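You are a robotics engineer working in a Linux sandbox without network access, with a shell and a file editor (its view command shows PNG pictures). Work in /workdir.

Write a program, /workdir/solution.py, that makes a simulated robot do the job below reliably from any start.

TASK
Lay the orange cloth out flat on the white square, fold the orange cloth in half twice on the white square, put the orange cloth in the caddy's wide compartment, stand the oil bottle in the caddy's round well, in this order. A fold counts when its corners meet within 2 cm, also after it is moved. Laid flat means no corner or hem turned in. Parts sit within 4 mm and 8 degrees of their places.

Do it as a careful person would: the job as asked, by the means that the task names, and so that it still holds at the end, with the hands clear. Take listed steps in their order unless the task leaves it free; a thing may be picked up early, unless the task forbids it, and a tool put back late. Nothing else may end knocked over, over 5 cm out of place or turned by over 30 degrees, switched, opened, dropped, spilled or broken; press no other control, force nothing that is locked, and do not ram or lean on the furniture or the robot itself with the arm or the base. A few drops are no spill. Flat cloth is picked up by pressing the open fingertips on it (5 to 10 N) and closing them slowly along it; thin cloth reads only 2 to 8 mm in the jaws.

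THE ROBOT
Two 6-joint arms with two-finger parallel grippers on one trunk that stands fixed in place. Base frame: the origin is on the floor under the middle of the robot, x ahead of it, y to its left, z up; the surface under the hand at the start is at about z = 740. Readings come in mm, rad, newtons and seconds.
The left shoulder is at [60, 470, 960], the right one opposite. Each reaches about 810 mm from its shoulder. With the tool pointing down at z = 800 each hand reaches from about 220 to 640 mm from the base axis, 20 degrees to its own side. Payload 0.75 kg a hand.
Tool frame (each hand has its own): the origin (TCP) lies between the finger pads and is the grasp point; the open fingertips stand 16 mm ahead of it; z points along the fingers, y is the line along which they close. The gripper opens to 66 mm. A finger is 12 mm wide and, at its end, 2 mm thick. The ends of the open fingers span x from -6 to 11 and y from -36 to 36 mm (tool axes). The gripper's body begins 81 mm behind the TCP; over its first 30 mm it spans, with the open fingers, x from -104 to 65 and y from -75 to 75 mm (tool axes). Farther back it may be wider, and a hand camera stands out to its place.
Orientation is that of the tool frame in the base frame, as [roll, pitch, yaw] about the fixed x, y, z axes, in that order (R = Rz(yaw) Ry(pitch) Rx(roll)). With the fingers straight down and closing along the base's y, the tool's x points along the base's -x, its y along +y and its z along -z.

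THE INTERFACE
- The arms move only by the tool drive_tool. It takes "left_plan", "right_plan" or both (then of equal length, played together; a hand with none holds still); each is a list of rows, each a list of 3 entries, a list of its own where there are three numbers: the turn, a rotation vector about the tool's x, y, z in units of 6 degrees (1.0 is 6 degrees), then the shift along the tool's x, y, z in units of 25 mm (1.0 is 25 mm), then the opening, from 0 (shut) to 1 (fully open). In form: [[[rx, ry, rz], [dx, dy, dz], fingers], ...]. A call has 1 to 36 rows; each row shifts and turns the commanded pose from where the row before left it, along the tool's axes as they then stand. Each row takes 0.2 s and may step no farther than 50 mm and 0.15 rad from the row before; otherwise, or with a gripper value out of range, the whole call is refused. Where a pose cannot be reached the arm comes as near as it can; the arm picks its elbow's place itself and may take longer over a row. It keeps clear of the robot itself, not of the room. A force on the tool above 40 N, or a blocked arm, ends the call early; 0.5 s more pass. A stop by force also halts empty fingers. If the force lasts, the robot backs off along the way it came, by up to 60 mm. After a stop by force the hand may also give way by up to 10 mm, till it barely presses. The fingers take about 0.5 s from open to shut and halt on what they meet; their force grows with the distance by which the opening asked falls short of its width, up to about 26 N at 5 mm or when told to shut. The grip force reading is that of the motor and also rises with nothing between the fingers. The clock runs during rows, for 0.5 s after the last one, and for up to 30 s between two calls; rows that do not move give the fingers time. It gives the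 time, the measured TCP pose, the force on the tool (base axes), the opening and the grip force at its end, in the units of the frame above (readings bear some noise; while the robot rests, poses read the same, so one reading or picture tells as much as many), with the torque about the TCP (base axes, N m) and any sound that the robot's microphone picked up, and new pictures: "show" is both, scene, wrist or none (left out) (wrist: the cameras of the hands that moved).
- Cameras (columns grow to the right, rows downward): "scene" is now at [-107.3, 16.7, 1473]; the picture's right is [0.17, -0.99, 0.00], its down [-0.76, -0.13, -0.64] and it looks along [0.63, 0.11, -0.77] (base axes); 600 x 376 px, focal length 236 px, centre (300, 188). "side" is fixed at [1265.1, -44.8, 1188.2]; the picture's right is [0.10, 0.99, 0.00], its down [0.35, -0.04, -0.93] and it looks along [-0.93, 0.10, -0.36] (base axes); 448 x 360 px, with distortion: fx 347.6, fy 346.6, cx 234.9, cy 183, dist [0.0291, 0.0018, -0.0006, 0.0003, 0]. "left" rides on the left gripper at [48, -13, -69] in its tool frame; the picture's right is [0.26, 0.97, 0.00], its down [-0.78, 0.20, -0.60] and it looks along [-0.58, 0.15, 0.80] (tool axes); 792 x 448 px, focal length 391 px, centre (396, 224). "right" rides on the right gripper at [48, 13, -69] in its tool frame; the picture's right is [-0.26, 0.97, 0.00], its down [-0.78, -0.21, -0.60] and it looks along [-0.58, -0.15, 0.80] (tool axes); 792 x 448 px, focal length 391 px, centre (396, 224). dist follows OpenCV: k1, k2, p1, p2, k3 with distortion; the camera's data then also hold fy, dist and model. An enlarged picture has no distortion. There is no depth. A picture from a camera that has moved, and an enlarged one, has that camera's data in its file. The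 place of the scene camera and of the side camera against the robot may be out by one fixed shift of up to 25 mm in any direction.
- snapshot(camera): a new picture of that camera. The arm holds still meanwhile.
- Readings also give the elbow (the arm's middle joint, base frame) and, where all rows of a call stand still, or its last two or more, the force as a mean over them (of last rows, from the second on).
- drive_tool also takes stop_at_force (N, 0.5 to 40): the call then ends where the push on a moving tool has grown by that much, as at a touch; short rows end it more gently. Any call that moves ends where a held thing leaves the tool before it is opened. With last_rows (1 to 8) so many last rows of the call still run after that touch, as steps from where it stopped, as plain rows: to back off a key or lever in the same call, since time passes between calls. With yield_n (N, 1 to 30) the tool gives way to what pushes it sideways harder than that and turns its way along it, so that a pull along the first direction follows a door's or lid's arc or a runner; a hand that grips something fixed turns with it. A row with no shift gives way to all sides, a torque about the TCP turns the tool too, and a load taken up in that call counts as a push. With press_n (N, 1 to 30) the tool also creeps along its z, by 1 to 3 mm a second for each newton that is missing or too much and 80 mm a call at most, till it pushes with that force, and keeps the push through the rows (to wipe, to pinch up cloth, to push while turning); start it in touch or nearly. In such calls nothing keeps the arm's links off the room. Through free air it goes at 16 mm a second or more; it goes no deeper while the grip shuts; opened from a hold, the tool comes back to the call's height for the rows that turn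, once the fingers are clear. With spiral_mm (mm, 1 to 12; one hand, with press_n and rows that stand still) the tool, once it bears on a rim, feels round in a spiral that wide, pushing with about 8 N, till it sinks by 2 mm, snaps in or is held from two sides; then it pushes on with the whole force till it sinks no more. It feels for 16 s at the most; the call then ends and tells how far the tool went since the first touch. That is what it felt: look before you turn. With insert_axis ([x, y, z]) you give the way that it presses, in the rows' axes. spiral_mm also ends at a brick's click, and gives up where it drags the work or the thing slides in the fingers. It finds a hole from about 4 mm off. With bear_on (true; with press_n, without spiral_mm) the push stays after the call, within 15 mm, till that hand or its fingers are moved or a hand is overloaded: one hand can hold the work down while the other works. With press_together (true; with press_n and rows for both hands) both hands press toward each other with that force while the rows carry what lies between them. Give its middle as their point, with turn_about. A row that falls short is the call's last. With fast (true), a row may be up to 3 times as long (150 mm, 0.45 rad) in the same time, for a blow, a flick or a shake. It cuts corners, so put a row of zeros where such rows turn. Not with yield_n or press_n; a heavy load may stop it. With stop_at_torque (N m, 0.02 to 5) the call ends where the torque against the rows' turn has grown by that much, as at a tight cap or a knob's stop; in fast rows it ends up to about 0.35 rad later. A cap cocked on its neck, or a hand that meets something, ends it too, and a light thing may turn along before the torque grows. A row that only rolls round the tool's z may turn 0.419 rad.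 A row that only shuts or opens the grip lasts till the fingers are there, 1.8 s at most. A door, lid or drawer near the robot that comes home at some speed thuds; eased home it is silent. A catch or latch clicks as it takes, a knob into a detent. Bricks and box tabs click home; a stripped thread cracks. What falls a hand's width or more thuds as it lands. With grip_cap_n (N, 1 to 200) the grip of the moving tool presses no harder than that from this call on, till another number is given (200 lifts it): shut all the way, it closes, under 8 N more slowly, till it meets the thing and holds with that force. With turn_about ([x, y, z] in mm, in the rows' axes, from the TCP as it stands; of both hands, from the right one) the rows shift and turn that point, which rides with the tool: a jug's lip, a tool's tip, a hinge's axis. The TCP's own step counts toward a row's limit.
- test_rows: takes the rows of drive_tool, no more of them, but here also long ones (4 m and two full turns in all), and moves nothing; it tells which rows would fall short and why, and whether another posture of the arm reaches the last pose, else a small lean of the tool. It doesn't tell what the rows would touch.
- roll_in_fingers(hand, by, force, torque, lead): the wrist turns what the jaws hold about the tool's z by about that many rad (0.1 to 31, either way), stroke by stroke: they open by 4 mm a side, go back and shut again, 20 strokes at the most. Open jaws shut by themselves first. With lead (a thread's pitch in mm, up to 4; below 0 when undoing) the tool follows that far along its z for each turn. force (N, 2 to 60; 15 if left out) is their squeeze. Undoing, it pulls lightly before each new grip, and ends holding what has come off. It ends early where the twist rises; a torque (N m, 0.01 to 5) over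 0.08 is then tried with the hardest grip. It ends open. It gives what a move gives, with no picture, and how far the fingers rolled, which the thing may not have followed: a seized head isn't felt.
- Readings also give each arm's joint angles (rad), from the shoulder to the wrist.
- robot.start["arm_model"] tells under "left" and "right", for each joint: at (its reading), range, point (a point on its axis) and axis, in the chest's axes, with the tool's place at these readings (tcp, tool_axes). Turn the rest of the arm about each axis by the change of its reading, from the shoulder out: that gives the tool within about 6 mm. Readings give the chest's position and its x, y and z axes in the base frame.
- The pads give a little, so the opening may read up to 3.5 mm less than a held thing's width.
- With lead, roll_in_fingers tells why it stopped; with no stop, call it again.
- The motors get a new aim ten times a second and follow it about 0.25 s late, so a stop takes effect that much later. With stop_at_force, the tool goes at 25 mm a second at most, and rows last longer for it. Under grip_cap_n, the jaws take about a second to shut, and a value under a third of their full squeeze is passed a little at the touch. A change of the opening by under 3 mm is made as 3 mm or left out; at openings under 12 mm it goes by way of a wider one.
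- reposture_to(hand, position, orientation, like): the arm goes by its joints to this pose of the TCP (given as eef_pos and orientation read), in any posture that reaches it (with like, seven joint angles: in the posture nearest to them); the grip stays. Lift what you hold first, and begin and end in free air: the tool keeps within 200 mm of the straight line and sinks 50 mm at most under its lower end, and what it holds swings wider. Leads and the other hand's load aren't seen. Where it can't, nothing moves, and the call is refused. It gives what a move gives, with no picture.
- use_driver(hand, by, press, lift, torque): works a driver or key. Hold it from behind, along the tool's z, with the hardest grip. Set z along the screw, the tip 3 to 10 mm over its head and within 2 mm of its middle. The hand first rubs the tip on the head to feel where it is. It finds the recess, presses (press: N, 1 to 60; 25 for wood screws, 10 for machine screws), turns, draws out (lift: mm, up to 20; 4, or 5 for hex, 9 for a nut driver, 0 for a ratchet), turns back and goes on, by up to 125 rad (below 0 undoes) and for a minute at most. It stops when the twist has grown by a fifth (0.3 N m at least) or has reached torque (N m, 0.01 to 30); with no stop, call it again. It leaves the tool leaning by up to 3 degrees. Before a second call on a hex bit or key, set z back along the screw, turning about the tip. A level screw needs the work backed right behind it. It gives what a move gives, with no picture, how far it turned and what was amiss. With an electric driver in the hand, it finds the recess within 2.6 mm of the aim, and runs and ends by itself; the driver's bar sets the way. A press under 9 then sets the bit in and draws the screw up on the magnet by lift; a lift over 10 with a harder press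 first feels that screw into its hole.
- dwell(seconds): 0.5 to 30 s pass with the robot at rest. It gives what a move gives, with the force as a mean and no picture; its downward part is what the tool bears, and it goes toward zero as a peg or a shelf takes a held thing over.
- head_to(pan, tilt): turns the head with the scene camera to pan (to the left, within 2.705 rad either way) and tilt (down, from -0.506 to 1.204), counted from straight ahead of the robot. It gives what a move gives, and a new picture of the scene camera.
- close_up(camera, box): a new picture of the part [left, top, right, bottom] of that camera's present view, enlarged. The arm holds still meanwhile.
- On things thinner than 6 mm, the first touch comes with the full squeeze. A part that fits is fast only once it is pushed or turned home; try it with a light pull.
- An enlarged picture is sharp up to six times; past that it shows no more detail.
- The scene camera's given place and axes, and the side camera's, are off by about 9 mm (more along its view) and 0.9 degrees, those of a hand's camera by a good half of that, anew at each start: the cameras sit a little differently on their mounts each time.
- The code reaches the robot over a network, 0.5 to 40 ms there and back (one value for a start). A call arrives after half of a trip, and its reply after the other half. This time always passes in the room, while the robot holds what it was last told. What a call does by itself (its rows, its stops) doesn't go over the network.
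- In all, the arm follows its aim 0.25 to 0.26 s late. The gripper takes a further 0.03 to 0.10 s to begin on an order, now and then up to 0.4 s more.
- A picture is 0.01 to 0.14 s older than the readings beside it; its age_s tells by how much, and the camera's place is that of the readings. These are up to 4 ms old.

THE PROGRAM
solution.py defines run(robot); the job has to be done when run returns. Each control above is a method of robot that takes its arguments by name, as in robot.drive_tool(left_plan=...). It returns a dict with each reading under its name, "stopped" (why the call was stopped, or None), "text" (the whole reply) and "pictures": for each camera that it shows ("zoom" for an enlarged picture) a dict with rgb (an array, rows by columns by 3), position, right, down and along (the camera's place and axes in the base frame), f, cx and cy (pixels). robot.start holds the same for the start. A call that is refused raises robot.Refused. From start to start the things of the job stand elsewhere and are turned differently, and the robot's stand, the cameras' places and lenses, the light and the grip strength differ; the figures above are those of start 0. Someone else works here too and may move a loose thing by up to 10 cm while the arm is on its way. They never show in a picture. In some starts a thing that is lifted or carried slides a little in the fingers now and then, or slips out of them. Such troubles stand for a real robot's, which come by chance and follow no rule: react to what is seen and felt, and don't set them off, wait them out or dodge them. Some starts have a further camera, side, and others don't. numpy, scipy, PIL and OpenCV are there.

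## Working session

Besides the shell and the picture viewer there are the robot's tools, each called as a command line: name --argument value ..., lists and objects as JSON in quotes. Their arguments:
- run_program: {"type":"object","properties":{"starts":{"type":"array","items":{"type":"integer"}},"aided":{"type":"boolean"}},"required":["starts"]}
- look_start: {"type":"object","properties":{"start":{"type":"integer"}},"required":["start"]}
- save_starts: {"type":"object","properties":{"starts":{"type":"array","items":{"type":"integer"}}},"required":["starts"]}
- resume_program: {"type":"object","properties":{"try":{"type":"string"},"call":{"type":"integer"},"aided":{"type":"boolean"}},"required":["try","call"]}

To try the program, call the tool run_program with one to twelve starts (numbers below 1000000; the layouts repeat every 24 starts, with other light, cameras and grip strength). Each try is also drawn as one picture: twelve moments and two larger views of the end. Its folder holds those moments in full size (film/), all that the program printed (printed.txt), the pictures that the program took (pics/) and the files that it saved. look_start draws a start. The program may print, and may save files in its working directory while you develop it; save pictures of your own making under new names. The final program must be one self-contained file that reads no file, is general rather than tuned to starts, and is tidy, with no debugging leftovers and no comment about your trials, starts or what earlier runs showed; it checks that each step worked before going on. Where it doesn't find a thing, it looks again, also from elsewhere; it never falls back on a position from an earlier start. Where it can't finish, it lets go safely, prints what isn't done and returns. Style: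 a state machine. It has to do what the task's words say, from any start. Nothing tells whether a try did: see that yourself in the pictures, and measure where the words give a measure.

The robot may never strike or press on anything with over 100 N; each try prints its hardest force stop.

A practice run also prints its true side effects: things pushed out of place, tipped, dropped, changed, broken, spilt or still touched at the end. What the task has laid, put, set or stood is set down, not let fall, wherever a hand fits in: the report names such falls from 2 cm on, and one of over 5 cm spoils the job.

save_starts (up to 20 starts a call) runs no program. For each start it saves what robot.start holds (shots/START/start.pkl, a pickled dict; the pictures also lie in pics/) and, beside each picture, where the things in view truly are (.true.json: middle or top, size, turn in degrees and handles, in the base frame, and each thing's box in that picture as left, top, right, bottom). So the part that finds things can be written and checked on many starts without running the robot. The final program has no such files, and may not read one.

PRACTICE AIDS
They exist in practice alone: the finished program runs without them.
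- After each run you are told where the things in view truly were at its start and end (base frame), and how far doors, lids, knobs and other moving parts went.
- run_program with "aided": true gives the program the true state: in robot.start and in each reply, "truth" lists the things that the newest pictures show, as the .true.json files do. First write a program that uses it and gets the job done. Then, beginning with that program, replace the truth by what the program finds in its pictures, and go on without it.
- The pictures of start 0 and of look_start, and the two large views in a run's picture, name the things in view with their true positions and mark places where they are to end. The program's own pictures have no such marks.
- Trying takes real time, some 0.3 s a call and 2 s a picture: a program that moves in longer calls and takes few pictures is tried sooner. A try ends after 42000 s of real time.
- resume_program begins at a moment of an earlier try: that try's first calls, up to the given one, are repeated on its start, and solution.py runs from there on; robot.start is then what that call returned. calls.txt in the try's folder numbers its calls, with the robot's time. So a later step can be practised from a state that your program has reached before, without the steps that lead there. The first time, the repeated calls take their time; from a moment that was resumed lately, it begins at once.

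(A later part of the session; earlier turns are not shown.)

```bash
cd /workdir && cat src/cloth.py src/things.py src/handling.py src/grip.py
```

```text
# ---------------------------------------------------------------- the cloth's outline

class Outline:
    """The cloth's silhouette on the table, counter-clockwise in steps of 2 mm, with its tips."""

    STEP = 2.0

    def __init__(self, points):
        if np.sum(cross2(points, np.roll(points, -1, 0))) < 0:
            points = points[::-1]
        closed = np.vstack([points, points[:1]])
        run = np.concatenate([[0], np.cumsum(np.linalg.norm(np.diff(closed, axis=0), axis=1))])
        marks = np.arange(0, run[-1], self.STEP)
        self.points = np.column_stack([np.interp(marks, run, closed[:, k]) for k in (0, 1)])
        self.contour = self.points.astype(np.float32)
        moments = cv2.moments(self.contour)
        self.area = moments["m00"]
        self.middle = np.array([moments["m10"], moments["m01"]]) / max(self.area, 1.0)
        self.tips = self.find_tips()

    def depth(self, point):
        """How far inside the outline a point lies."""
        return cv2.pointPolygonTest(self.contour, (float(point[0]), float(point[1])), True)

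    def edge_from(self, index, way):
        """A point on the edge that leaves this place, the edge's direction and how far it runs straight."""
        ahead = self.points[(index + way * np.arange(min(170, len(self.points) // 2))) % len(self.points)]
        run = 10
        while run < len(ahead) - 1:
            chord = unit(ahead[run + 1] - ahead[2])
            if np.abs(cross2(ahead[2:run + 1] - ahead[2], chord)).max() > 2.5 + 0.02 * run:
                break
            run += 1
        part = ahead[3:int(np.clip(0.7 * run, 10, 25))]
        direction = np.linalg.svd(part - part.mean(0))[2][0]
        return part.mean(0), direction * np.sign(direction @ (part[-1] - part[0])), run * self.STEP

    def find_tips(self):
        if len(self.points) < 60:
            return []
        before, after = self.points - np.roll(self.points, 8, 0), np.roll(self.points, -8, 0) - self.points
        bend = np.arctan2(cross2(before, after), np.sum(before * after, 1))
        bend = ndimage.gaussian_filter1d(bend, 1.0, mode="wrap")
        tips = []
        for index in np.flatnonzero((bend == ndimage.maximum_filter1d(bend, 13, mode="wrap")) & (bend > 0.4)):
            (p, a, run_a), (q, b, run_b) = self.edge_from(index, 1), self.edge_from(index, -1)
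            angle = np.arctan2(cross2(a, b), a @ b) % (2 * np.pi)
            place = self.points[index]
            if 0.3 < angle < 2.6:
                meeting = p + a * cross2(q - p, b) / cross2(a, b)
                place = place + (meeting - place) * min(1.0, 4.0 / (norm(meeting - place) + 1e-9))
                tips.append(Tip(place, turned(a, angle / 2), angle, (run_a, run_b), norm(meeting - self.points[index])))
        return tips

    def farthest(self, scores):
        """The tip at the point with the highest score, or a blunt stand-in for one."""
        place = self.points[np.argmax(scores)]
        near = [tip for tip in self.tips if norm(tip.place - place) < 14]
        return max(near, key=lambda tip: tip.cornerness) if near else Tip(place, unit(self.middle - place))


class Sheet:
    """An outline taken as four-sided. Corners run near right, far right, far left, near left."""

    def __init__(self, outline):
        points = outline.points
        box = cv2.boxPoints(cv2.minAreaRect(outline.contour))
        yaw = wrapped(bearing(box[1] - box[0]), np.pi / 2)
        scores = [points @ heading(yaw + (k - 1.5) * np.pi / 2) for k in range(4)]
        self.tips = [outline.farthest(score) for score in scores]
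        ends = [int(np.argmax(score)) for score in scores]
        lines, self.waviness = [], []
        for first, last in zip(ends, ends[1:] + ends[:1]):
            side = np.roll(points, -first, 0)[:max((last - first) % len(points), 6)]
            side = side[len(side) // 6:-(len(side) // 6)].astype(np.float32)
            direction, point = cv2.fitLine(side, cv2.DIST_HUBER, 2, 0.01, 0.01).reshape(2, 2).astype(float)
            lines.append((point, direction))
            self.waviness.append(float(np.abs(cross2(side - point, direction)).max()))
        self.corners = np.array([p + a * cross2(q - p, b) / cross2(a, b) if abs(cross2(a, b)) > 0.5 else points[end]
                                 for (p, a), (q, b), end in zip(lines, lines[-1:] + lines[:-1], ends)])
        edges = np.roll(self.corners, -1, 0) - self.corners
        self.sides = np.linalg.norm(edges, axis=1)
        self.gaps = np.array([max(0.0, -outline.depth(corner)) for corner in self.corners])
        self.middle = self.corners.mean(0)
        self.fill = outline.area / max(cv2.contourArea(self.corners.astype(np.float32)), 1.0)
        self.yaw = bearing(edges[0] - edges[2] + turned(edges[1] - edges[3], -np.pi / 2))


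class Tip:
    """A convex bend of the outline."""

    def __init__(self, place, inward, angle=2.4, runs=(0, 0), bluntness=10.0):
        self.place, self.inward, self.angle, self.runs = place, inward, angle, runs
        # Where a fold crosses a hem the outline is obtuse, so a sharper tip is likely one of the cloth's corners.
        self.cornerness = float(np.interp(np.degrees(angle), [20, 45, 80, 96, 110], [0.5, 0.75, 1.0, 1.0, 0.05])
                                * np.interp(min(runs), [20, 45], [0.6, 1.0])
                                * np.interp(bluntness * np.sin(angle / 2), [3, 10], [1.0, 0.5]))


def orange_outline(view, square, z=TABLE + 1.5, left_limit=SQUARE / 2 + 28):
    """The largest orange patch on the table to the right of the caddy, or None."""
    rgb = cv2.GaussianBlur(view.rgb, (0, 0), 0.7)
    pixels = np.stack(np.indices(rgb.shape[:2])[::-1], -1)
    offset = view.on_plane(pixels, z) - square
    table = (offset[..., 0] > -TABLE_FRONT - 12) & (offset[..., 0] < 380) & (offset[..., 1] > -TABLE_RIGHT - 5) & (offset[..., 1] < left_limit)
    logs = np.log(rgb + 6)
    red, yellow, light = logs[..., 0] - logs[..., 1], logs[..., 0] - logs[..., 2], logs[..., 0]
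    from_square = np.abs(offset).max(-1) - SQUARE / 2
    bare = table & (from_square > 10) & view.clear_of_stand(pixels)
    if bare.sum() < 500:
        return None
    bare &= np.abs(yellow - np.percentile(yellow[bare], 35)) < 0.12
    red, yellow, light = (value - np.median(value[bare]) for value in (red, yellow, light))
    orange = np.maximum(red / 0.075, yellow / 0.26)
    core = table & (orange > 1.3) & (light > -0.3)
    if core.sum() < 100:
        return None
    shadow = np.interp(-light, [0.15, 0.5, 1.0], [0.0, 1.8, 4.0])
    level = np.median(orange[core])
    mask = table & (orange > np.where(from_square < -2, 0.12 * level - 0.3 + 0.5 * shadow, min(1.0, 0.38 * level) + shadow))
    mask = cv2.morphologyEx(mask.astype(np.uint8), cv2.MORPH_CLOSE, np.ones((3, 3)))
    labels, count = ndimage.label(cv2.morphologyEx(mask, cv2.MORPH_OPEN, np.ones((2, 2)), anchor=(0, 0)))
    if not count:
        return None
    patch = labels == 1 + np.argmax(np.bincount(labels[core], minlength=count + 1)[1:])
    patch = (ndimage.binary_dilation(patch, iterations=2) & (mask > 0)).astype(np.uint8)
    patch = cv2.morphologyEx(patch, cv2.MORPH_CLOSE, cv2.getStructuringElement(cv2.MORPH_ELLIPSE, (13, 13)))
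    contour = max(cv2.findContours(patch, cv2.RETR_EXTERNAL, cv2.CHAIN_APPROX_NONE)[0], key=len)
    points = view.on_plane(ndimage.gaussian_filter1d(contour[:, 0].astype(float), 1.0, axis=0, mode="wrap"), z)
    if len(points) < 60:
        return None
    outline = Outline(points)
    return outline if outline.area > 0.08 * CLOTH ** 2 else None


# ---------------------------------------------------------------- the caddy and the bottle

def arc(radius, z, middle, width, count=16):
    angles = middle + np.linspace(-width / 2, width / 2, count, endpoint=width < 6)
    return raised(radius * heading(angles).T, z)


def edge_contrast(view, image, edge, places, gap):
    """For each place, how much higher the image is inside each point of edge(gap) than outside it."""
    inner, outer = (sample(image, view.project(raised(places, 0.0)[..., None, :] + edge(d))) for d in (-gap, gap))
    return inner - outer


def best_place(score, around, reach):
    """The place within reach where score(places, gap) peaks, searched ever finer, and its score."""
    peak = 0.0
    for step, gap in ((2.5, 3.0), (0.7, 1.6), (0.2, 0.9)):
        marks = np.arange(-reach, reach + step / 2, step)
        places = around + np.stack(np.meshgrid(marks, marks), -1).reshape(-1, 2)
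        scores = score(places, gap)
        around, reach, peak = places[np.argmax(scores)], 2 * step, max(peak, scores.max())
    return around, peak


def find_well(view, around, reach):
    """The middle of the well's rim: a round hole, darker than the wood all round it."""
    rgb = cv2.GaussianBlur(view.rgb, (0, 0), 0.8)
    dark = -np.log(rgb[..., 1] + 10)

    def score(places, gap):
        contrast = edge_contrast(view, dark, lambda d: arc(WELL / 2 + d, CADDY_TOP, 0.0, 2 * np.pi, 24), places, gap)
        return np.clip(contrast, -0.5, 0.5).mean(1) if gap > 2 else np.clip(contrast, -0.5, 0.9).mean(1)

    place, peak = best_place(score, around, reach)
    return place if peak > 0.33 else None


def caddy_yaw(view, well):
    """The heading from the compartment to the well, from the compartment's rim."""
    light = np.log(cv2.GaussianBlur(view.rgb[..., 1], (0, 0), 0.8) + 10)
    along = np.linspace(-0.45, 0.45, 30)

    def contrast(yaw):
        total = 0.0
        for middle, outward in (((COMPARTMENT[0] / 2, 0), (1, 0)), ((0, COMPARTMENT[1] / 2), (0, 1)),
                                ((0, -COMPARTMENT[1] / 2), (0, -1))):
            edge = np.add(middle, along[:, None] * turned(outward, np.pi / 2) * COMPARTMENT) - [WELL_TO_COMPARTMENT, 0]
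            inner, outer = (sample(light, view.project(raised(well + turned(edge + d * np.array(outward), yaw), CADDY_TOP)))
                            for d in (-2.5, 2.5))
            total += np.clip(outer - inner, -0.3, 0.3).mean()
        return total

    yaws = np.arange(-0.8, 0.8, 0.01)
    return float(yaws[np.argmax(ndimage.uniform_filter1d([contrast(yaw) for yaw in yaws], 3))])


def find_bottle(view, around, reach, foot=TABLE, with_body=True):
    """Where the bottle stands, from the outlines of its grey cap and its brown body."""
    rgb = cv2.GaussianBlur(view.rgb, (0, 0), 0.8)
    colour = rgb[..., 0] - rgb[..., 2]
    grey = np.interp(colour / max(np.percentile(colour, 75), 10.0), [0.15, 0.6], [1.0, 0.0])
    brown = np.interp(warmth(rgb), [0.35, 0.6], [0.0, 1.0])
    away = bearing(around - view.position[:2])

    def cap(d):
        return np.vstack([arc(CAP / 2 + d, foot + BOTTLE_HEIGHT, away, np.pi),
                          arc(CAP / 2 + d, foot + BOTTLE_HEIGHT - CAP_HEIGHT, away + np.pi, np.pi)])

    def body(d):
        return np.vstack([arc(BOTTLE / 2 + d, foot + height, away, np.pi, 2) for height in (4, 10, 16, 22, 28, 80)])

    def score(places, gap):
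        fit = edge_contrast(view, grey, cap, places, gap).mean(1)
        return np.sqrt(np.maximum(fit, 0) * np.maximum(edge_contrast(view, brown, body, places, gap).mean(1), 0)) if with_body else fit

    place, peak = best_place(score, around, reach)
    return place if peak > 0.45 else None


# ---------------------------------------------------------------- handling cloth

CREEP = 0.06 * UP  # a row that doesn't move at all would wait for the fingers


class Pinch:
    """Where a hand is to pinch: the outer finger's spot, the way from it to the inner finger, and the opening.

    The inner finger stays put while the jaws shut, unless the pinch is centred. Partner is the other hand's place,
    and thickness is what the jaws read at least when they have a good hold.
    """

    def __init__(self, hand, outer, inward, opening, centred=False, partner=None, stance=None, thickness=1.45):
        self.hand, self.opening, self.centred, self.thickness = hand, opening, centred, thickness
        self.middle = outer + unit(inward) * opening / 2
        outward = heading(radial(hand, self.middle))
        utmost = self.middle + outward * (6.0 + max(0.0, outward @ unit(inward)) * opening / 2 * (not centred))
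        self.stance = stance or level_attitude(hand, raised(utmost, TABLE), bearing(inward) + np.pi / 2, partner)
        if self.middle[0] < STAND_FRONT + 7 + 0.1 * abs(self.middle[1] - SHOULDER[hand][1]):
            self.stance = None
        if self.stance:
            self.yaw, self.tilt = self.stance
            self.axes = attitude(self.yaw, self.tilt)
            self.sign = np.sign(self.axes[:2, 1] @ inward)
            self.line = self.sign * self.axes[:2, 1]
            self.askew = abs(float(cross2(self.line, unit(inward))))

    @classmethod
    def at_tip(cls, hand, tip, partner=None, opening=30.0):
        """A small bite of a tip, along its middle line; a larger one would crease it for good."""
        return cls(hand, tip.place - 2.0 * tip.inward, tip.inward, opening, partner=partner)

    @classmethod
    def along_hem(cls, hand, place, along, inside, inset, opening, centred=False):
        """A pleat across a hem, with both fingers on the cloth even where the jaws can't be set parallel to it."""
        across = turned(unit(along), np.pi / 2)
        across *= np.sign(across @ inside)
        pinch = cls(hand, place - opening / 2 * unit(along) + inset * across, along, opening, centred)
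        if pinch.stance:
            pinch.middle = pinch.middle + across * max(0.0, pinch.askew * opening / 2 - 2.0)
        return pinch

    def touch(self):
        """The tool's tip when the fingers touch down."""
        pad = min(9.0, 2.5 + 20 * self.tilt)
        return raised(self.middle - pad * self.axes[:2, 0], touch_height(self.axes))

    def widen(self, more):
        self.opening += more
        if not self.centred:
            self.middle = self.middle + self.line * (more / 2 + 3.0)


def touch_height(axes):
    return TABLE + 0.5 + 9.0 * norm(axes[:2, 2])


class Handler:
    """The hands' moves with the cloth."""

    def __init__(self, arms):
        self.arms = arms
        self.held = {}

    def holds(self, *hands):
        return all(hand in self.held and 0.7 < self.arms.width(hand) < 14 for hand in hands)

    def hover(self, spots):
        """Steers the tips till they stand right above their spots. Gives the aims that this took."""
        aims = dict(spots)
        for _ in range(3):
            self.arms.move({hand: [(aim + 7 * UP,)] for hand, aim in aims.items()}, speed=60)
            off = {hand: raised(self.arms.pose(hand)[0] - spot, 0.0) for hand, spot in spots.items()}
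            if max(map(norm, off.values())) < 0.9:
                break
            aims = {hand: aims[hand] - 0.8 * np.clip(off[hand], -6, 6) for hand in spots}
        return aims

    def press_on(self, spots, depth=4.5):
        """From just above, presses each tip on its spot with about 10 N; the arm would let it slide outward."""
        arms = self.arms
        push = {hand: raised(-0.7 * heading(radial(hand, spot)), -1.0) for hand, spot in spots.items()}
        arms.move({hand: [(spot + UP,), (spot + depth * push[hand],)] for hand, spot in spots.items()}, speed=60)
        short = {hand: np.clip(depth - arms.miss(hand)[2], -4, 4) for hand in spots}
        if max(map(abs, short.values())) > 2.0:
            arms.move({hand: [(arms.aim(hand)[0] + short[hand] * push[hand],)] for hand in spots})

    def shut_on(self, pinches):
        spots = {p.hand: p.touch() for p in pinches}
        self.press_on(self.hover(spots) if pinches[0].centred else spots)
        tracks = {}
        for p in pinches:
            tip, axes = self.arms.aim(p.hand)
            slide = 0.0 if p.centred else p.sign / 2
            tracks[p.hand] = [(tip + slide * (p.opening - width) * axes[:, 1] - CREEP * row, axes, width)
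                              for row, width in enumerate((*np.linspace(p.opening, 13.0, 6)[1:], 0.0, 0.0), 1)]
            self.held[p.hand] = p
        self.arms.play(tracks)

    def pinch(self, pinches, from_side=0.0):
        """Presses the open fingertips on the cloth and shuts them. True if every hand then holds some."""
        arms = self.arms
        if not arms.move({p.hand: [(p.touch() + [0, SIDE[p.hand] * from_side, 80], p.axes, p.opening),
                                   (p.touch() + 40 * UP,), (p.touch() + 12 * UP,)] for p in pinches}):
            return False
        self.shut_on(pinches)
        missed = [p for p in pinches if arms.width(p.hand) < p.thickness]
        if missed:
            for p in missed:
                p.widen(10.0)
            arms.move({p.hand: [(arms.aim(p.hand)[0] + 4 * UP, None, 20.0), (arms.aim(p.hand)[0] + 5 * UP, None, p.opening),
                                (arms.aim(p.hand)[0] + 24 * UP,), (p.touch() + 16 * UP,)] for p in missed})
            self.shut_on(missed)
        return self.holds(*(p.hand for p in pinches))

    def let_go(self, hands, sweep=(0.0, 0.0), floor=TABLE):
        """Opens the jaws close above the floor and lifts them; a sweep lays over the flap that stood in them."""
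        arms, paths = self.arms, {}
        high = [hand for hand in hands if self.holds(hand) and arms.aim(hand)[0][2] > floor + 25]
        if high:
            arms.move({hand: [(raised(arms.aim(hand)[0], floor + 18),)] for hand in high}, speed=120)
        for hand in hands:
            tip = arms.aim(hand)[0]
            away = tip + raised(sweep, 0.0)
            paths[hand] = [(tip + CREEP, None, 16.0), (tip + 2 * CREEP, None, 16.0 if any(sweep) else 36.0),
                           (tip + 3 * CREEP,), (away + 4 * CREEP,), (away + 45 * UP,)]
            self.held.pop(hand, None)
        arms.move(paths, speed=110)

    def drag(self, strokes):
        """Presses the fingertips on the cloth and slides it: (from, to) for each hand. False if out of reach."""
        stances = {hand: level_attitude(hand, raised(max(ends, key=lambda p: norm(p - SHOULDER[hand][:2])), TABLE),
                                        radial(hand, ends[1]), strokes[OTHER[hand]][1]) for hand, ends in strokes.items()}
        if not all(stances.values()):
            return False
        arms = self.arms
        axes = {hand: attitude(*stance) for hand, stance in stances.items()}
        spots = {hand: raised(strokes[hand][0], touch_height(axes[hand])) for hand in strokes}
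        if not arms.move({hand: [(spot + 70 * UP, axes[hand], 16.0), (spot + 12 * UP,)] for hand, spot in spots.items()}):
            return False
        self.press_on(spots)
        arms.move({hand: [(arms.aim(hand)[0] + raised(end - start, 0.0),)] for hand, (start, end) in strokes.items()}, speed=70)
        arms.move({hand: [(arms.aim(hand)[0] + 45 * UP,)] for hand in strokes}, speed=110)
        return True

    @staticmethod
    def trail(length, travel, slack=20.0, last=6.0):
        """(distance, height) of a hand that lays hanging cloth down: level at first, so that its end trails."""
        laid = min(25 + slack, 0.3 * length)
        return [(0.0, length + slack), (travel - length + laid - 10, length - laid), (travel - 25, last + 12), (travel, last)]

    def lay_kite(self, start, end):
        """Hangs the cloth from the right hand and draws it out on the table. True if the hand still holds it."""
        arms = self.arms
        tip, upright = arms.aim("right")[0], attitude(bearing(end - start) + np.pi / 2)
        arms.move({"right": [(raised(tip[:2] + 25 * self.held["right"].line, TABLE + 90),)]})
        if self.holds("right"):
            arms.move({"right": [(raised((tip[:2] + start) / 2, TABLE + 380), upright), (raised(start, TABLE + 445), upright)]})
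            self.put_down({"right": [(raised(start + gone * unit(end - start), TABLE + height), upright)
                                     for gone, height in self.trail(392.0, norm(end - start), 32.0, 14.0)]})
        return self.holds("right")

    def put_down(self, paths, speed=200.0):
        self.arms.move(paths, speed=speed)

    def lay(self, start, end, length, span, ease=16.0, keep_tilts=False):
        """Both hands lift the cloth till it hangs by this length, stretch it across the way and lay it from start to end.

        True if both hands still hold it.
        """
        arms = self.arms
        tips = {hand: arms.pose(hand)[0][:2] for hand in HANDS}
        middle, line = (tips["left"] + tips["right"]) / 2, tips["left"] - tips["right"]
        turn = wrapped(np.pi / 2 - bearing(line))
        yaws = {hand: radial(hand, tips[hand]) + wrapped(bearing(arms.aim(hand)[1][:2, 1]) - np.pi / 2 - radial(hand, tips[hand]))
                for hand in HANDS}

        def waypoint(hand, place, height, share, width):
            half = SIDE[hand] * width / 2 * heading(bearing(line) + share * turn)
            tip = raised(place + half, TABLE + height)
            yaw = np.clip(yaws[hand] + share * turn, radial(hand, tip) - 2.6, radial(hand, tip) + 2.6)
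            return tip, attitude(yaw, self.held[hand].tilt if keep_tilts else lean_from(place - half, tip, yaw))

        arms.move({hand: [(raised(tips[hand] - SIDE[hand] * ease / 2 * unit(line), TABLE + 45),)] for hand in HANDS})
        if not self.holds(*HANDS):
            return False
        lift, down = {}, {}
        for hand in HANDS:
            lift[hand] = [waypoint(hand, middle + share * (start - middle), np.interp(share, [0.0, 0.8], [90.0, length + 35]),
                                   share, norm(line) - ease) for share in np.linspace(0, 1, 6)]
            lift[hand].append(waypoint(hand, start, length + 35, 1.0, span))
            down[hand] = [waypoint(hand, start + gone * unit(end - start), height, 1.0, span)
                          for gone, height in self.trail(length, norm(end - start))]
            tip, axes = down[hand][-1]
            yaw = bearing(axes[:2, 1]) - np.pi / 2
            if extension(hand, tip, axes) > WRIST_REACH and not keep_tilts:
                stance = level_attitude(hand, raised(tip, TABLE), yaw)
                if stance:
                    axes = attitude(*stance) @ spin(np.pi * UP * (abs(wrapped(stance[0] - yaw)) > np.pi / 2))
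            down[hand][-2:] = [(tip + 9 * norm(axes[:2, 2]) * UP, axes) for tip, _ in down[hand][-2:]]
        arms.move(lift)
        self.put_down(down)
        return self.holds(*HANDS)


class BottleGrip:
    """Where the bottle's foot is in the tool frame, and how the hand's camera corrects the well's place."""

    def __init__(self, offset, tilt, well_error):
        self.offset, self.tilt, self.well_error = offset, tilt, well_error

    def foot(self, tip, axes):
        return tip + axes @ self.offset

    def pose(self, foot, lean):
        axes = attitude(radial("left", foot), self.tilt + lean)
        return foot - axes @ self.offset, axes
```

```bash
cd /workdir && cat src/job_look.py src/job_flat.py src/job_fold.py
```

```text
# ---------------------------------------------------------------- the job

class Job:
    """A state machine: each state is a method that acts, checks the outcome and gives the next state, or None."""

    STEPS = ("lay the cloth flat on the square", "fold it in half twice", "put it in the caddy", "stand the bottle in the well")
    HEAD_POSES = ((0.0, 0.85), (-0.25, 0.95), (0.25, 0.75))

    def __init__(self, robot):
        self.robot = robot
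        self.arms = Arms(robot)
        self.eyes = Eyes(robot, self.arms)
        self.handler = Handler(self.arms)
        self.done = [False] * len(self.STEPS)
        self.spent = collections.Counter()
        self.random = np.random.default_rng(0)
        self.square, self.view, self.cloth = None, None, None
        self.well, self.caddy_yaw, self.grip = None, 0.0, None
        self.just_held, self.tail, self.corner_index = [], None, 0

    def spend(self, what, most):
        self.spent[what] += 1
        return self.spent[what] <= most

    # ------------------------------------------------------------ moving about and looking

    def park(self, hands=HANDS, wide=True):
        """Lifts the hands and takes them to the sides, out of the scene camera's way."""
        paths = {}
        for hand in hands:
            tip, axes = self.arms.aim(hand)
            place = np.array([340.0, 470.0 * SIDE[hand], 1010.0])
            if not wide:
                place = np.array([np.clip(tip[0], 330.0, 520.0), self.square[1] + 250.0 * SIDE[hand], 900.0])
                place[1] = SIDE[hand] * max(SIDE[hand] * place[1], 230.0)
            if norm(tip - place) > 30:
                paths[hand] = [(raised(tip, max(tip[2], 840.0)), axes), (place, attitude(-0.3 * SIDE[hand]), 36.0)]
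        if paths:
            self.arms.move(paths, speed=240)

    def step_aside(self):
        """Takes the left hand out of the view of the caddy and the bottle."""
        tip, axes = self.arms.aim("left")
        place = np.array([290.0, 610.0, 1030.0])
        if norm(tip - place) > 30:
            self.arms.move({"left": [(raised(tip, max(tip[2], 930.0)), axes), (place, attitude(0.5))]}, speed=240)

    def find_square(self):
        """Finds the white square, and from the hands' pictures of it how the arms and cameras truly sit."""
        self.park()
        self.eyes.turn_head(*self.HEAD_POSES[self.spent["square"]])
        middle = rough_square(self.eyes.scene(raised(rectangle(np.array([520.0, 20.0]), (680, 800)), TABLE)))
        if middle is not None:
            scene = self.eyes.scene(raised(rectangle(middle, SQUARE + 130), TABLE))
            self.square = self.eyes.calibrate(middle, scene, self.shots_around(middle))
        if self.square is not None:
            return self.take_tip
        return self.find_square if self.spend("square", len(self.HEAD_POSES) - 1) else None

    def shots_around(self, middle):
        shots = {hand: [] for hand in HANDS}
        for around, distance, height in ((1.6, 370, 260), (2.4, 270, 330), (1.4, 250, 280), (1.8, 220, 180)):
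            paths = {}
            for hand in HANDS:
                tip = raised(middle + distance * heading(SIDE[hand] * around), TABLE + height + 20 * self.spent["square"])
                tip[0] = np.clip(tip[0], 290.0, 560.0)
                toward = middle - tip[:2]
                paths[hand] = [(tip, attitude(bearing(toward), np.arctan2(norm(toward), height) - 0.42), FULL_OPEN)]
            self.arms.move(paths, speed=240)
            self.arms.rest(HANDS, show="wrist")
            for hand in HANDS:
                shots[hand].append(self.eyes.raw_wrist(hand))
        return shots

    def see_cloth(self):
        zone = rectangle(self.square + [0, -170], (680, 820))
        outline = orange_outline(self.eyes.scene(raised(zone, TABLE)), self.square)
        if outline is not None:
            low, high = outline.points.min(0), outline.points.max(0)
            zone = rectangle((low + high) / 2, np.maximum(high - low + 70, (200, 460)))
            self.view = self.eyes.scene(raised(zone, TABLE))
            outline = orange_outline(self.view, self.square) or outline
        self.cloth = outline
        return outline

    def look_elsewhere(self, state):
        return state if self.spend('look', 1) else None

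    def see_caddy(self):
        """Finds the well and the caddy's heading; a well that is hidden keeps its last place."""
        view = self.eyes.scene(raised(rectangle(self.square + [20, 420], (520, 560)), CADDY_TOP))
        well = find_well(view, self.square + [100, 330], 140)
        if well is not None:
            self.well, self.caddy_yaw = well, caddy_yaw(view, well)
        return view

    def on_table(self, pinch):
        offset = pinch.middle - self.square
        return bool(pinch.stance) and offset[0] > 14 - TABLE_FRONT and offset[1] > 14 - TABLE_RIGHT

    # ------------------------------------------------------------ states that lay the cloth flat

    def survey(self):
        """Looks at the free cloth and picks the next step from how open it lies."""
        self.done = [False] * len(self.STEPS)
        self.park(wide=False)
        cloth = self.see_cloth()
        if cloth is None:
            return self.look_elsewhere(self.survey)
        if self.lies_flat(slack=1.0) and self.lies_on_square():
            self.done[0] = True
            return self.fold_once
        if self.lies_flat(slack=1.6) and self.spend("tug", 2):
            return self.tug
        if cloth.area > 0.58 * CLOTH ** 2 and self.spent["hem"] < (5 if cloth.area > 0.85 * CLOTH ** 2 else 2):
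            return self.take_hem
        return self.take_tip

    def lies_flat(self, slack):
        """Whether the outline is a full square. Handling leaves creases, so each new laying earns some slack."""
        sheet, slack = Sheet(self.cloth), slack + 0.2 * max(self.spent["lay"] - 2, 0)
        return (self.cloth.area > (1.01 - 0.035 * slack) * CLOTH ** 2 and sheet.fill > 1 - 0.015 * slack
                and sheet.gaps.max() < 10 + 10 * slack and max(sheet.waviness) < 9 * slack)

    def lies_on_square(self):
        return np.abs(self.cloth.points - self.square).max() < SQUARE / 2 + 1 and abs(Sheet(self.cloth).yaw) < 0.2

    def flat_place(self):
        """Where the open cloth is best laid: on the square, as near to the hands' common reach as that allows."""
        return self.square + np.clip([470.0, 0.0] - self.square, [-22, -18], [22, 18])

    def tug(self):
        """Two fingertips near the leading corners slide the open cloth to its place and pull it straight."""
        sheet, place = Sheet(self.cloth), self.flat_place()
        ahead = 1.0 if place[0] > sheet.middle[0] else -1.0
        strokes = {}
        for hand, index in zip(HANDS, (2, 1) if ahead > 0 else (3, 0)):
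            inset = np.array([ahead * 32.0, SIDE[hand] * 18.0])
            goal = place + np.array([ahead * np.mean(sheet.sides[::2]), SIDE[hand] * (max(sheet.sides[2 - int(ahead)], CLOTH) + 4)]) / 2
            strokes[hand] = (sheet.corners[index] - turned(inset, sheet.yaw), goal - inset)
        return self.survey if self.handler.drag(strokes) else self.take_hem

    def take_tip(self):
        """The right hand takes the likeliest corner and draws the cloth out by it."""
        self.park()
        cloth = self.see_cloth()
        if cloth is None:
            return self.look_elsewhere(self.take_tip)
        tips = [(tip.cornerness * self.random.uniform(0.7, 1.0) + norm(tip.place - cloth.middle) / 400, tip) for tip in cloth.tips]
        if self.tail is not None:
            tips.append((2.5, cloth.farthest(-np.linalg.norm(cloth.points - self.tail, axis=1))))
        elif cloth.area < 0.3 * CLOTH ** 2 and self.spend("heap", 1):
            tips.append((2.5, cloth.farthest(cloth.points @ heading(1.8))))
        tips += [(0.0, Tip(point, unit(cloth.middle - point))) for point in cloth.points[::20]]
        choices = []
        for value, tip in tips:
            pinch = Pinch.at_tip("right", tip, opening=30.0 + 8.0 * min(self.spent["miss"], 2))
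            if self.on_table(pinch):
                again = any(norm(tip.place - spot) < 50 for spot in self.just_held)
                choices.append((value - 0.5 * pinch.tilt - pinch.askew - 1.2 * again, pinch))
        self.tail, self.just_held, self.spent["hem"] = None, [], 0
        if not choices:
            return None
        pinch = max(choices, key=lambda choice: choice[0])[1]
        start = np.array([max(335.0, self.square[0] - 225), min(self.square[1] + 160, 175.0)])
        if self.handler.pinch([pinch]) and self.handler.lay_kite(start, start + 540 * heading(-1.36)):
            self.spent["miss"] = 0
            return self.take_tail
        self.spent["miss"] += 1
        return self.drop_anchor(None)

    def drop_anchor(self, better_tip):
        self.tail, self.just_held = better_tip, [self.arms.pose("right")[0][:2]]
        self.handler.let_go(list(self.handler.held) or ["right"])
        return self.take_tip

    def take_tail(self):
        """The left hand takes the hem near the far end; stretched between the hands, the cloth hangs as a triangle."""
        cloth = self.see_cloth()
        if cloth is None:
            return self.drop_anchor(None)
        anchor = self.arms.pose("right")[0][:2]
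        reaches = np.linalg.norm(cloth.points - anchor, axis=1)
        index = int(np.argmax(reaches))
        tail, choices = cloth.points[index], []
        for way in (1, -1):
            steps = int(np.clip(cloth.edge_from(index, way)[2] - 26, 46, 80) / Outline.STEP)
            before, spot, after = cloth.points[(index + way * steps + np.array([-9, 0, 9])) % len(reaches)]
            pinch = Pinch.along_hem("left", spot, way * (after - before), turned(after - before, np.pi / 2), 9.0, 36.0)
            spread = abs(cross2(unit(spot - tail), unit(anchor - tail)))
            if self.on_table(pinch) and spread > 0.4:
                choices.append((min(spread, 0.75) + steps / 100 - 0.2 * pinch.tilt, pinch))
        if not choices or reaches.max() < 365 - 15 * min(self.spent["short"], 3):
            self.spent["short"] += 1
            return self.drop_anchor(tail)
        if not self.handler.pinch([max(choices, key=lambda choice: choice[0])[1]]):
            self.handler.let_go(["left"])
            self.park(["left"])
            return self.take_tail if self.spend("tail", 3) else self.drop_anchor(tail)
        span = norm(self.arms.pose("left")[0][:2] - anchor) + 5
        start = np.array([max(275.0, self.square[0] - 275), min(self.square[1] + 140, 175.0) - span / 2])
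        if not self.handler.lay(start, start + [335, 0], 240.0, span):
            self.handler.let_go(HANDS)
            return self.survey
        self.handler.let_go(["left"])
        return self.take_apex

    def take_apex(self):
        """The triangle's apex is a neighbour of the held corner; by these two the cloth hangs open."""
        self.park(["left"], wide=False)
        cloth = self.see_cloth()
        if cloth is None or not self.handler.holds("right"):
            return self.drop_anchor(None)
        anchor = self.arms.pose("right")[0][:2]
        apex = cloth.farthest(cloth.points @ heading(np.pi + 0.25))
        pinch = Pinch.at_tip("left", apex, anchor)
        if not (self.on_table(pinch) and 240 < norm(apex.place - anchor) < 330):
            return self.drop_anchor(apex.place)
        if not self.handler.pinch([pinch]):
            self.handler.let_go(["left"])
            return self.take_apex if self.spend("apex", 3) else self.drop_anchor(apex.place)
        return self.lay_open

    def take_hem(self):
        """Both hands take two neighbouring corners of the roughly spread cloth, the far ones if they will do."""
        sheet, choices = Sheet(self.cloth), []
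        for pair in ((0, 1), (1, 2), (2, 3), (3, 0)):
            left, right = sorted((sheet.tips[k] for k in pair), key=lambda tip: -tip.place[1])
            line = left.place - right.place
            pinches = [Pinch.at_tip("left", left, right.place), Pinch.at_tip("right", right, left.place)]
            clean = left.cornerness + right.cornerness
            if (all(map(self.on_table, pinches)) and 235 < norm(line) < 335 and unit(line)[1] > 0.3
                    and (clean > 1.2 or self.cloth.area > 0.78 * CLOTH ** 2)):
                again = sum(norm(tip.place - spot) < 60 for tip in (left, right) for spot in self.just_held)
                value = 0.5 * clean - 0.4 * again - sum(0.3 * p.tilt + p.askew for p in pinches) + unit(line)[1]
                choices.append((value - sum(sheet.gaps[k] for k in pair) / 100 + self.random.uniform(0, 0.15), pinches))
        if not choices:
            return self.take_tip
        self.spent["hem"] += 1
        if not self.handler.pinch(max(choices, key=lambda choice: choice[0])[1]):
            self.handler.let_go(HANDS)
            return self.survey
        return self.lay_open

    def lay_open(self):
        """Hung by two corners, the cloth falls open; it is laid toward the robot so that the free hem trails."""
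        span = norm(self.arms.pose("left")[0] - self.arms.pose("right")[0])
        y = self.flat_place()[1]
        end = np.array([max(np.clip(self.square[0] - 155, 287.0, 315.0), self.square[0] - TABLE_FRONT + 35), y])
        self.handler.lay(np.array([end[0] + 375, y]), end, 288.0, span + np.clip(276 - span, 3, 16))
        self.just_held = [self.arms.pose(hand)[0][:2] for hand in HANDS]
        self.handler.let_go(HANDS)
        self.spent["lay"] += 1
        self.spent["tug"] = 0
        return self.survey

    # ------------------------------------------------------------ states that fold the cloth and put it away

    def fold_once(self):
        """Lifted by the middles of its side hems, the cloth hangs in half; it is laid down so, spine first."""
        corners = Sheet(self.cloth).corners
        pinches = []
        for hand, near, far in (("left", 3, 2), ("right", 0, 1)):
            middle = (corners[near] + corners[far]) / 2
            pinches.append(Pinch.along_hem(hand, middle, corners[far] - corners[near], self.cloth.middle - middle, 11.0, 38.0, True))
        if not all(map(self.on_table, pinches)):
            return self.take_hem
        if not self.handler.pinch(pinches):
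            self.handler.let_go(HANDS)
            return self.survey
        end = np.array([max(self.square[0] - 174, 345.0),
                        self.square[1] + np.clip(45 * self.far_side() - self.square[1], -28, 28)])
        span = norm(self.arms.pose("left")[0] - self.arms.pose("right")[0])
        self.handler.lay(end + [230, 0], end, 132.0, span + 2, ease=4.0)
        self.handler.let_go(HANDS, sweep=(-22.0, 0.0))
        return self.check_half

    def far_side(self):
        """1 if the left hand is to take the folded strip's far edge, -1 if the right one."""
        return 1.0 if self.square[1] > -30 else -1.0

    def check_half(self):
        self.park(wide=False)
        if self.see_cloth() is None:
            return self.survey
        sides = Sheet(self.cloth).sides
        if min(sides[1], sides[3]) < CLOTH - 40 or not 120 < np.mean(sides[::2]) < 175:
            return self.survey
        return self.fold_twice

    def fold_twice(self):
        """The same with the strip. The hands stand one behind the other, the near one leaning well back."""
        sheet, side = Sheet(self.cloth), self.far_side()
        far_hand, near_hand = HANDS[::int(side)]
        near, far = (sheet.corners[[0, 3]].mean(0), sheet.corners[[1, 2]].mean(0))
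        along = unit(far - near)
        across = turned(along, np.pi / 2)
        near, far = near + 7 * along, far - 11 * along
        for swing in (0.0, 0.1, 0.2, 0.35):
            yaw = bearing(along) - side * swing
            tilt = next((t for t in np.arange(0.0, 0.6, 0.01)
                         if extension(far_hand, raised(far + 6 * along, TABLE), attitude(yaw, t)) < WRIST_REACH - 1), 0.6)
            if tilt < 0.15:
                break
        pinches = [Pinch(far_hand, far - 22 * across, across, 44.0, True, stance=(yaw, tilt), thickness=3.1),
                   Pinch(near_hand, near - 22 * across, across, 44.0, True, stance=(bearing(along) + side * max(swing, 0.2), 0.7))]
        if not self.handler.pinch(pinches, from_side=130.0):
            self.handler.let_go(HANDS)
            return self.check_half
        end = np.array([max(self.square[0] - 165, 350.0) if side > 0 else self.square[0] + 10,
                        self.square[1] + np.clip(20 - self.square[1], -90, 90)])
        span = norm(self.arms.pose("left")[0] - self.arms.pose("right")[0])
        self.handler.lay(end + [side * 210, 0], end, 130.0, span + 2, ease=0.0, keep_tilts=True)
        self.handler.let_go(HANDS, sweep=(-side * 22.0, 0.0))
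        self.corner_index = 2 if side > 0 else 0
        return self.check_quarter

    def check_quarter(self):
        self.park(wide=False)
        if self.see_cloth() is None:
            return self.survey
        sides = Sheet(self.cloth).sides
        if sides.min() < 105 or sides.max() > 195:
            return self.survey
        self.done[1] = True
        return self.take_corners

    def take_corners(self):
        """The left hand takes all four corners of the folded cloth together."""
        sheet = Sheet(self.cloth)
        corner = sheet.tips[self.corner_index].place
        inward = unit(sheet.middle - sheet.corners[self.corner_index])
        pinch = Pinch("left", corner - 5 * inward, inward, self.stack_opening, thickness=3.3)
        if not (self.on_table(pinch) and self.handler.pinch([pinch])):
            self.handler.let_go(["left"])
            return self.check_quarter
        tip = self.arms.aim("left")[0]
        self.arms.move({"left": [(raised(tip[:2] + 15 * pinch.line, TABLE + 60),)]}, speed=120)
        return self.stow_cloth

    def stow_cloth(self):
        """Hanging by its corners, the folded cloth is laid along a diagonal of the compartment."""
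        pinch, tip = self.handler.held["left"], self.arms.aim("left")[0]
        self.arms.move({"left": [(raised(tip[:2] + 45 * pinch.line, TABLE + 235), attitude(pinch.yaw))]}, speed=150)
        self.see_caddy()
        middle = self.well - WELL_TO_COMPARTMENT * heading(self.caddy_yaw)
        way = max((heading(self.caddy_yaw + k * np.pi / 4) for k in (1, 3)), key=lambda way: -way @ pinch.line - 0.1 * way[0])
        axes = attitude(pinch.yaw + wrapped(bearing(-way) - bearing(pinch.line)))
        length = 217.0 - pinch.opening
        end = length - 102.0
        path = [(-190, length + 62), (-140, length + 30), (-100, length + 6), (-62, length - 22), (end - 25, 28), (end, 16)]
        self.handler.put_down({"left": [(raised(middle + gone * way, TABLE + height), axes) for gone, height in path]}, 140)
        self.handler.let_go(["left"], floor=CADDY_FLOOR)
        return self.check_stowed

    def check_stowed(self):
        self.step_aside()
        self.look_caddy()
        self.done[2] = True
        return self.take_bottle
```

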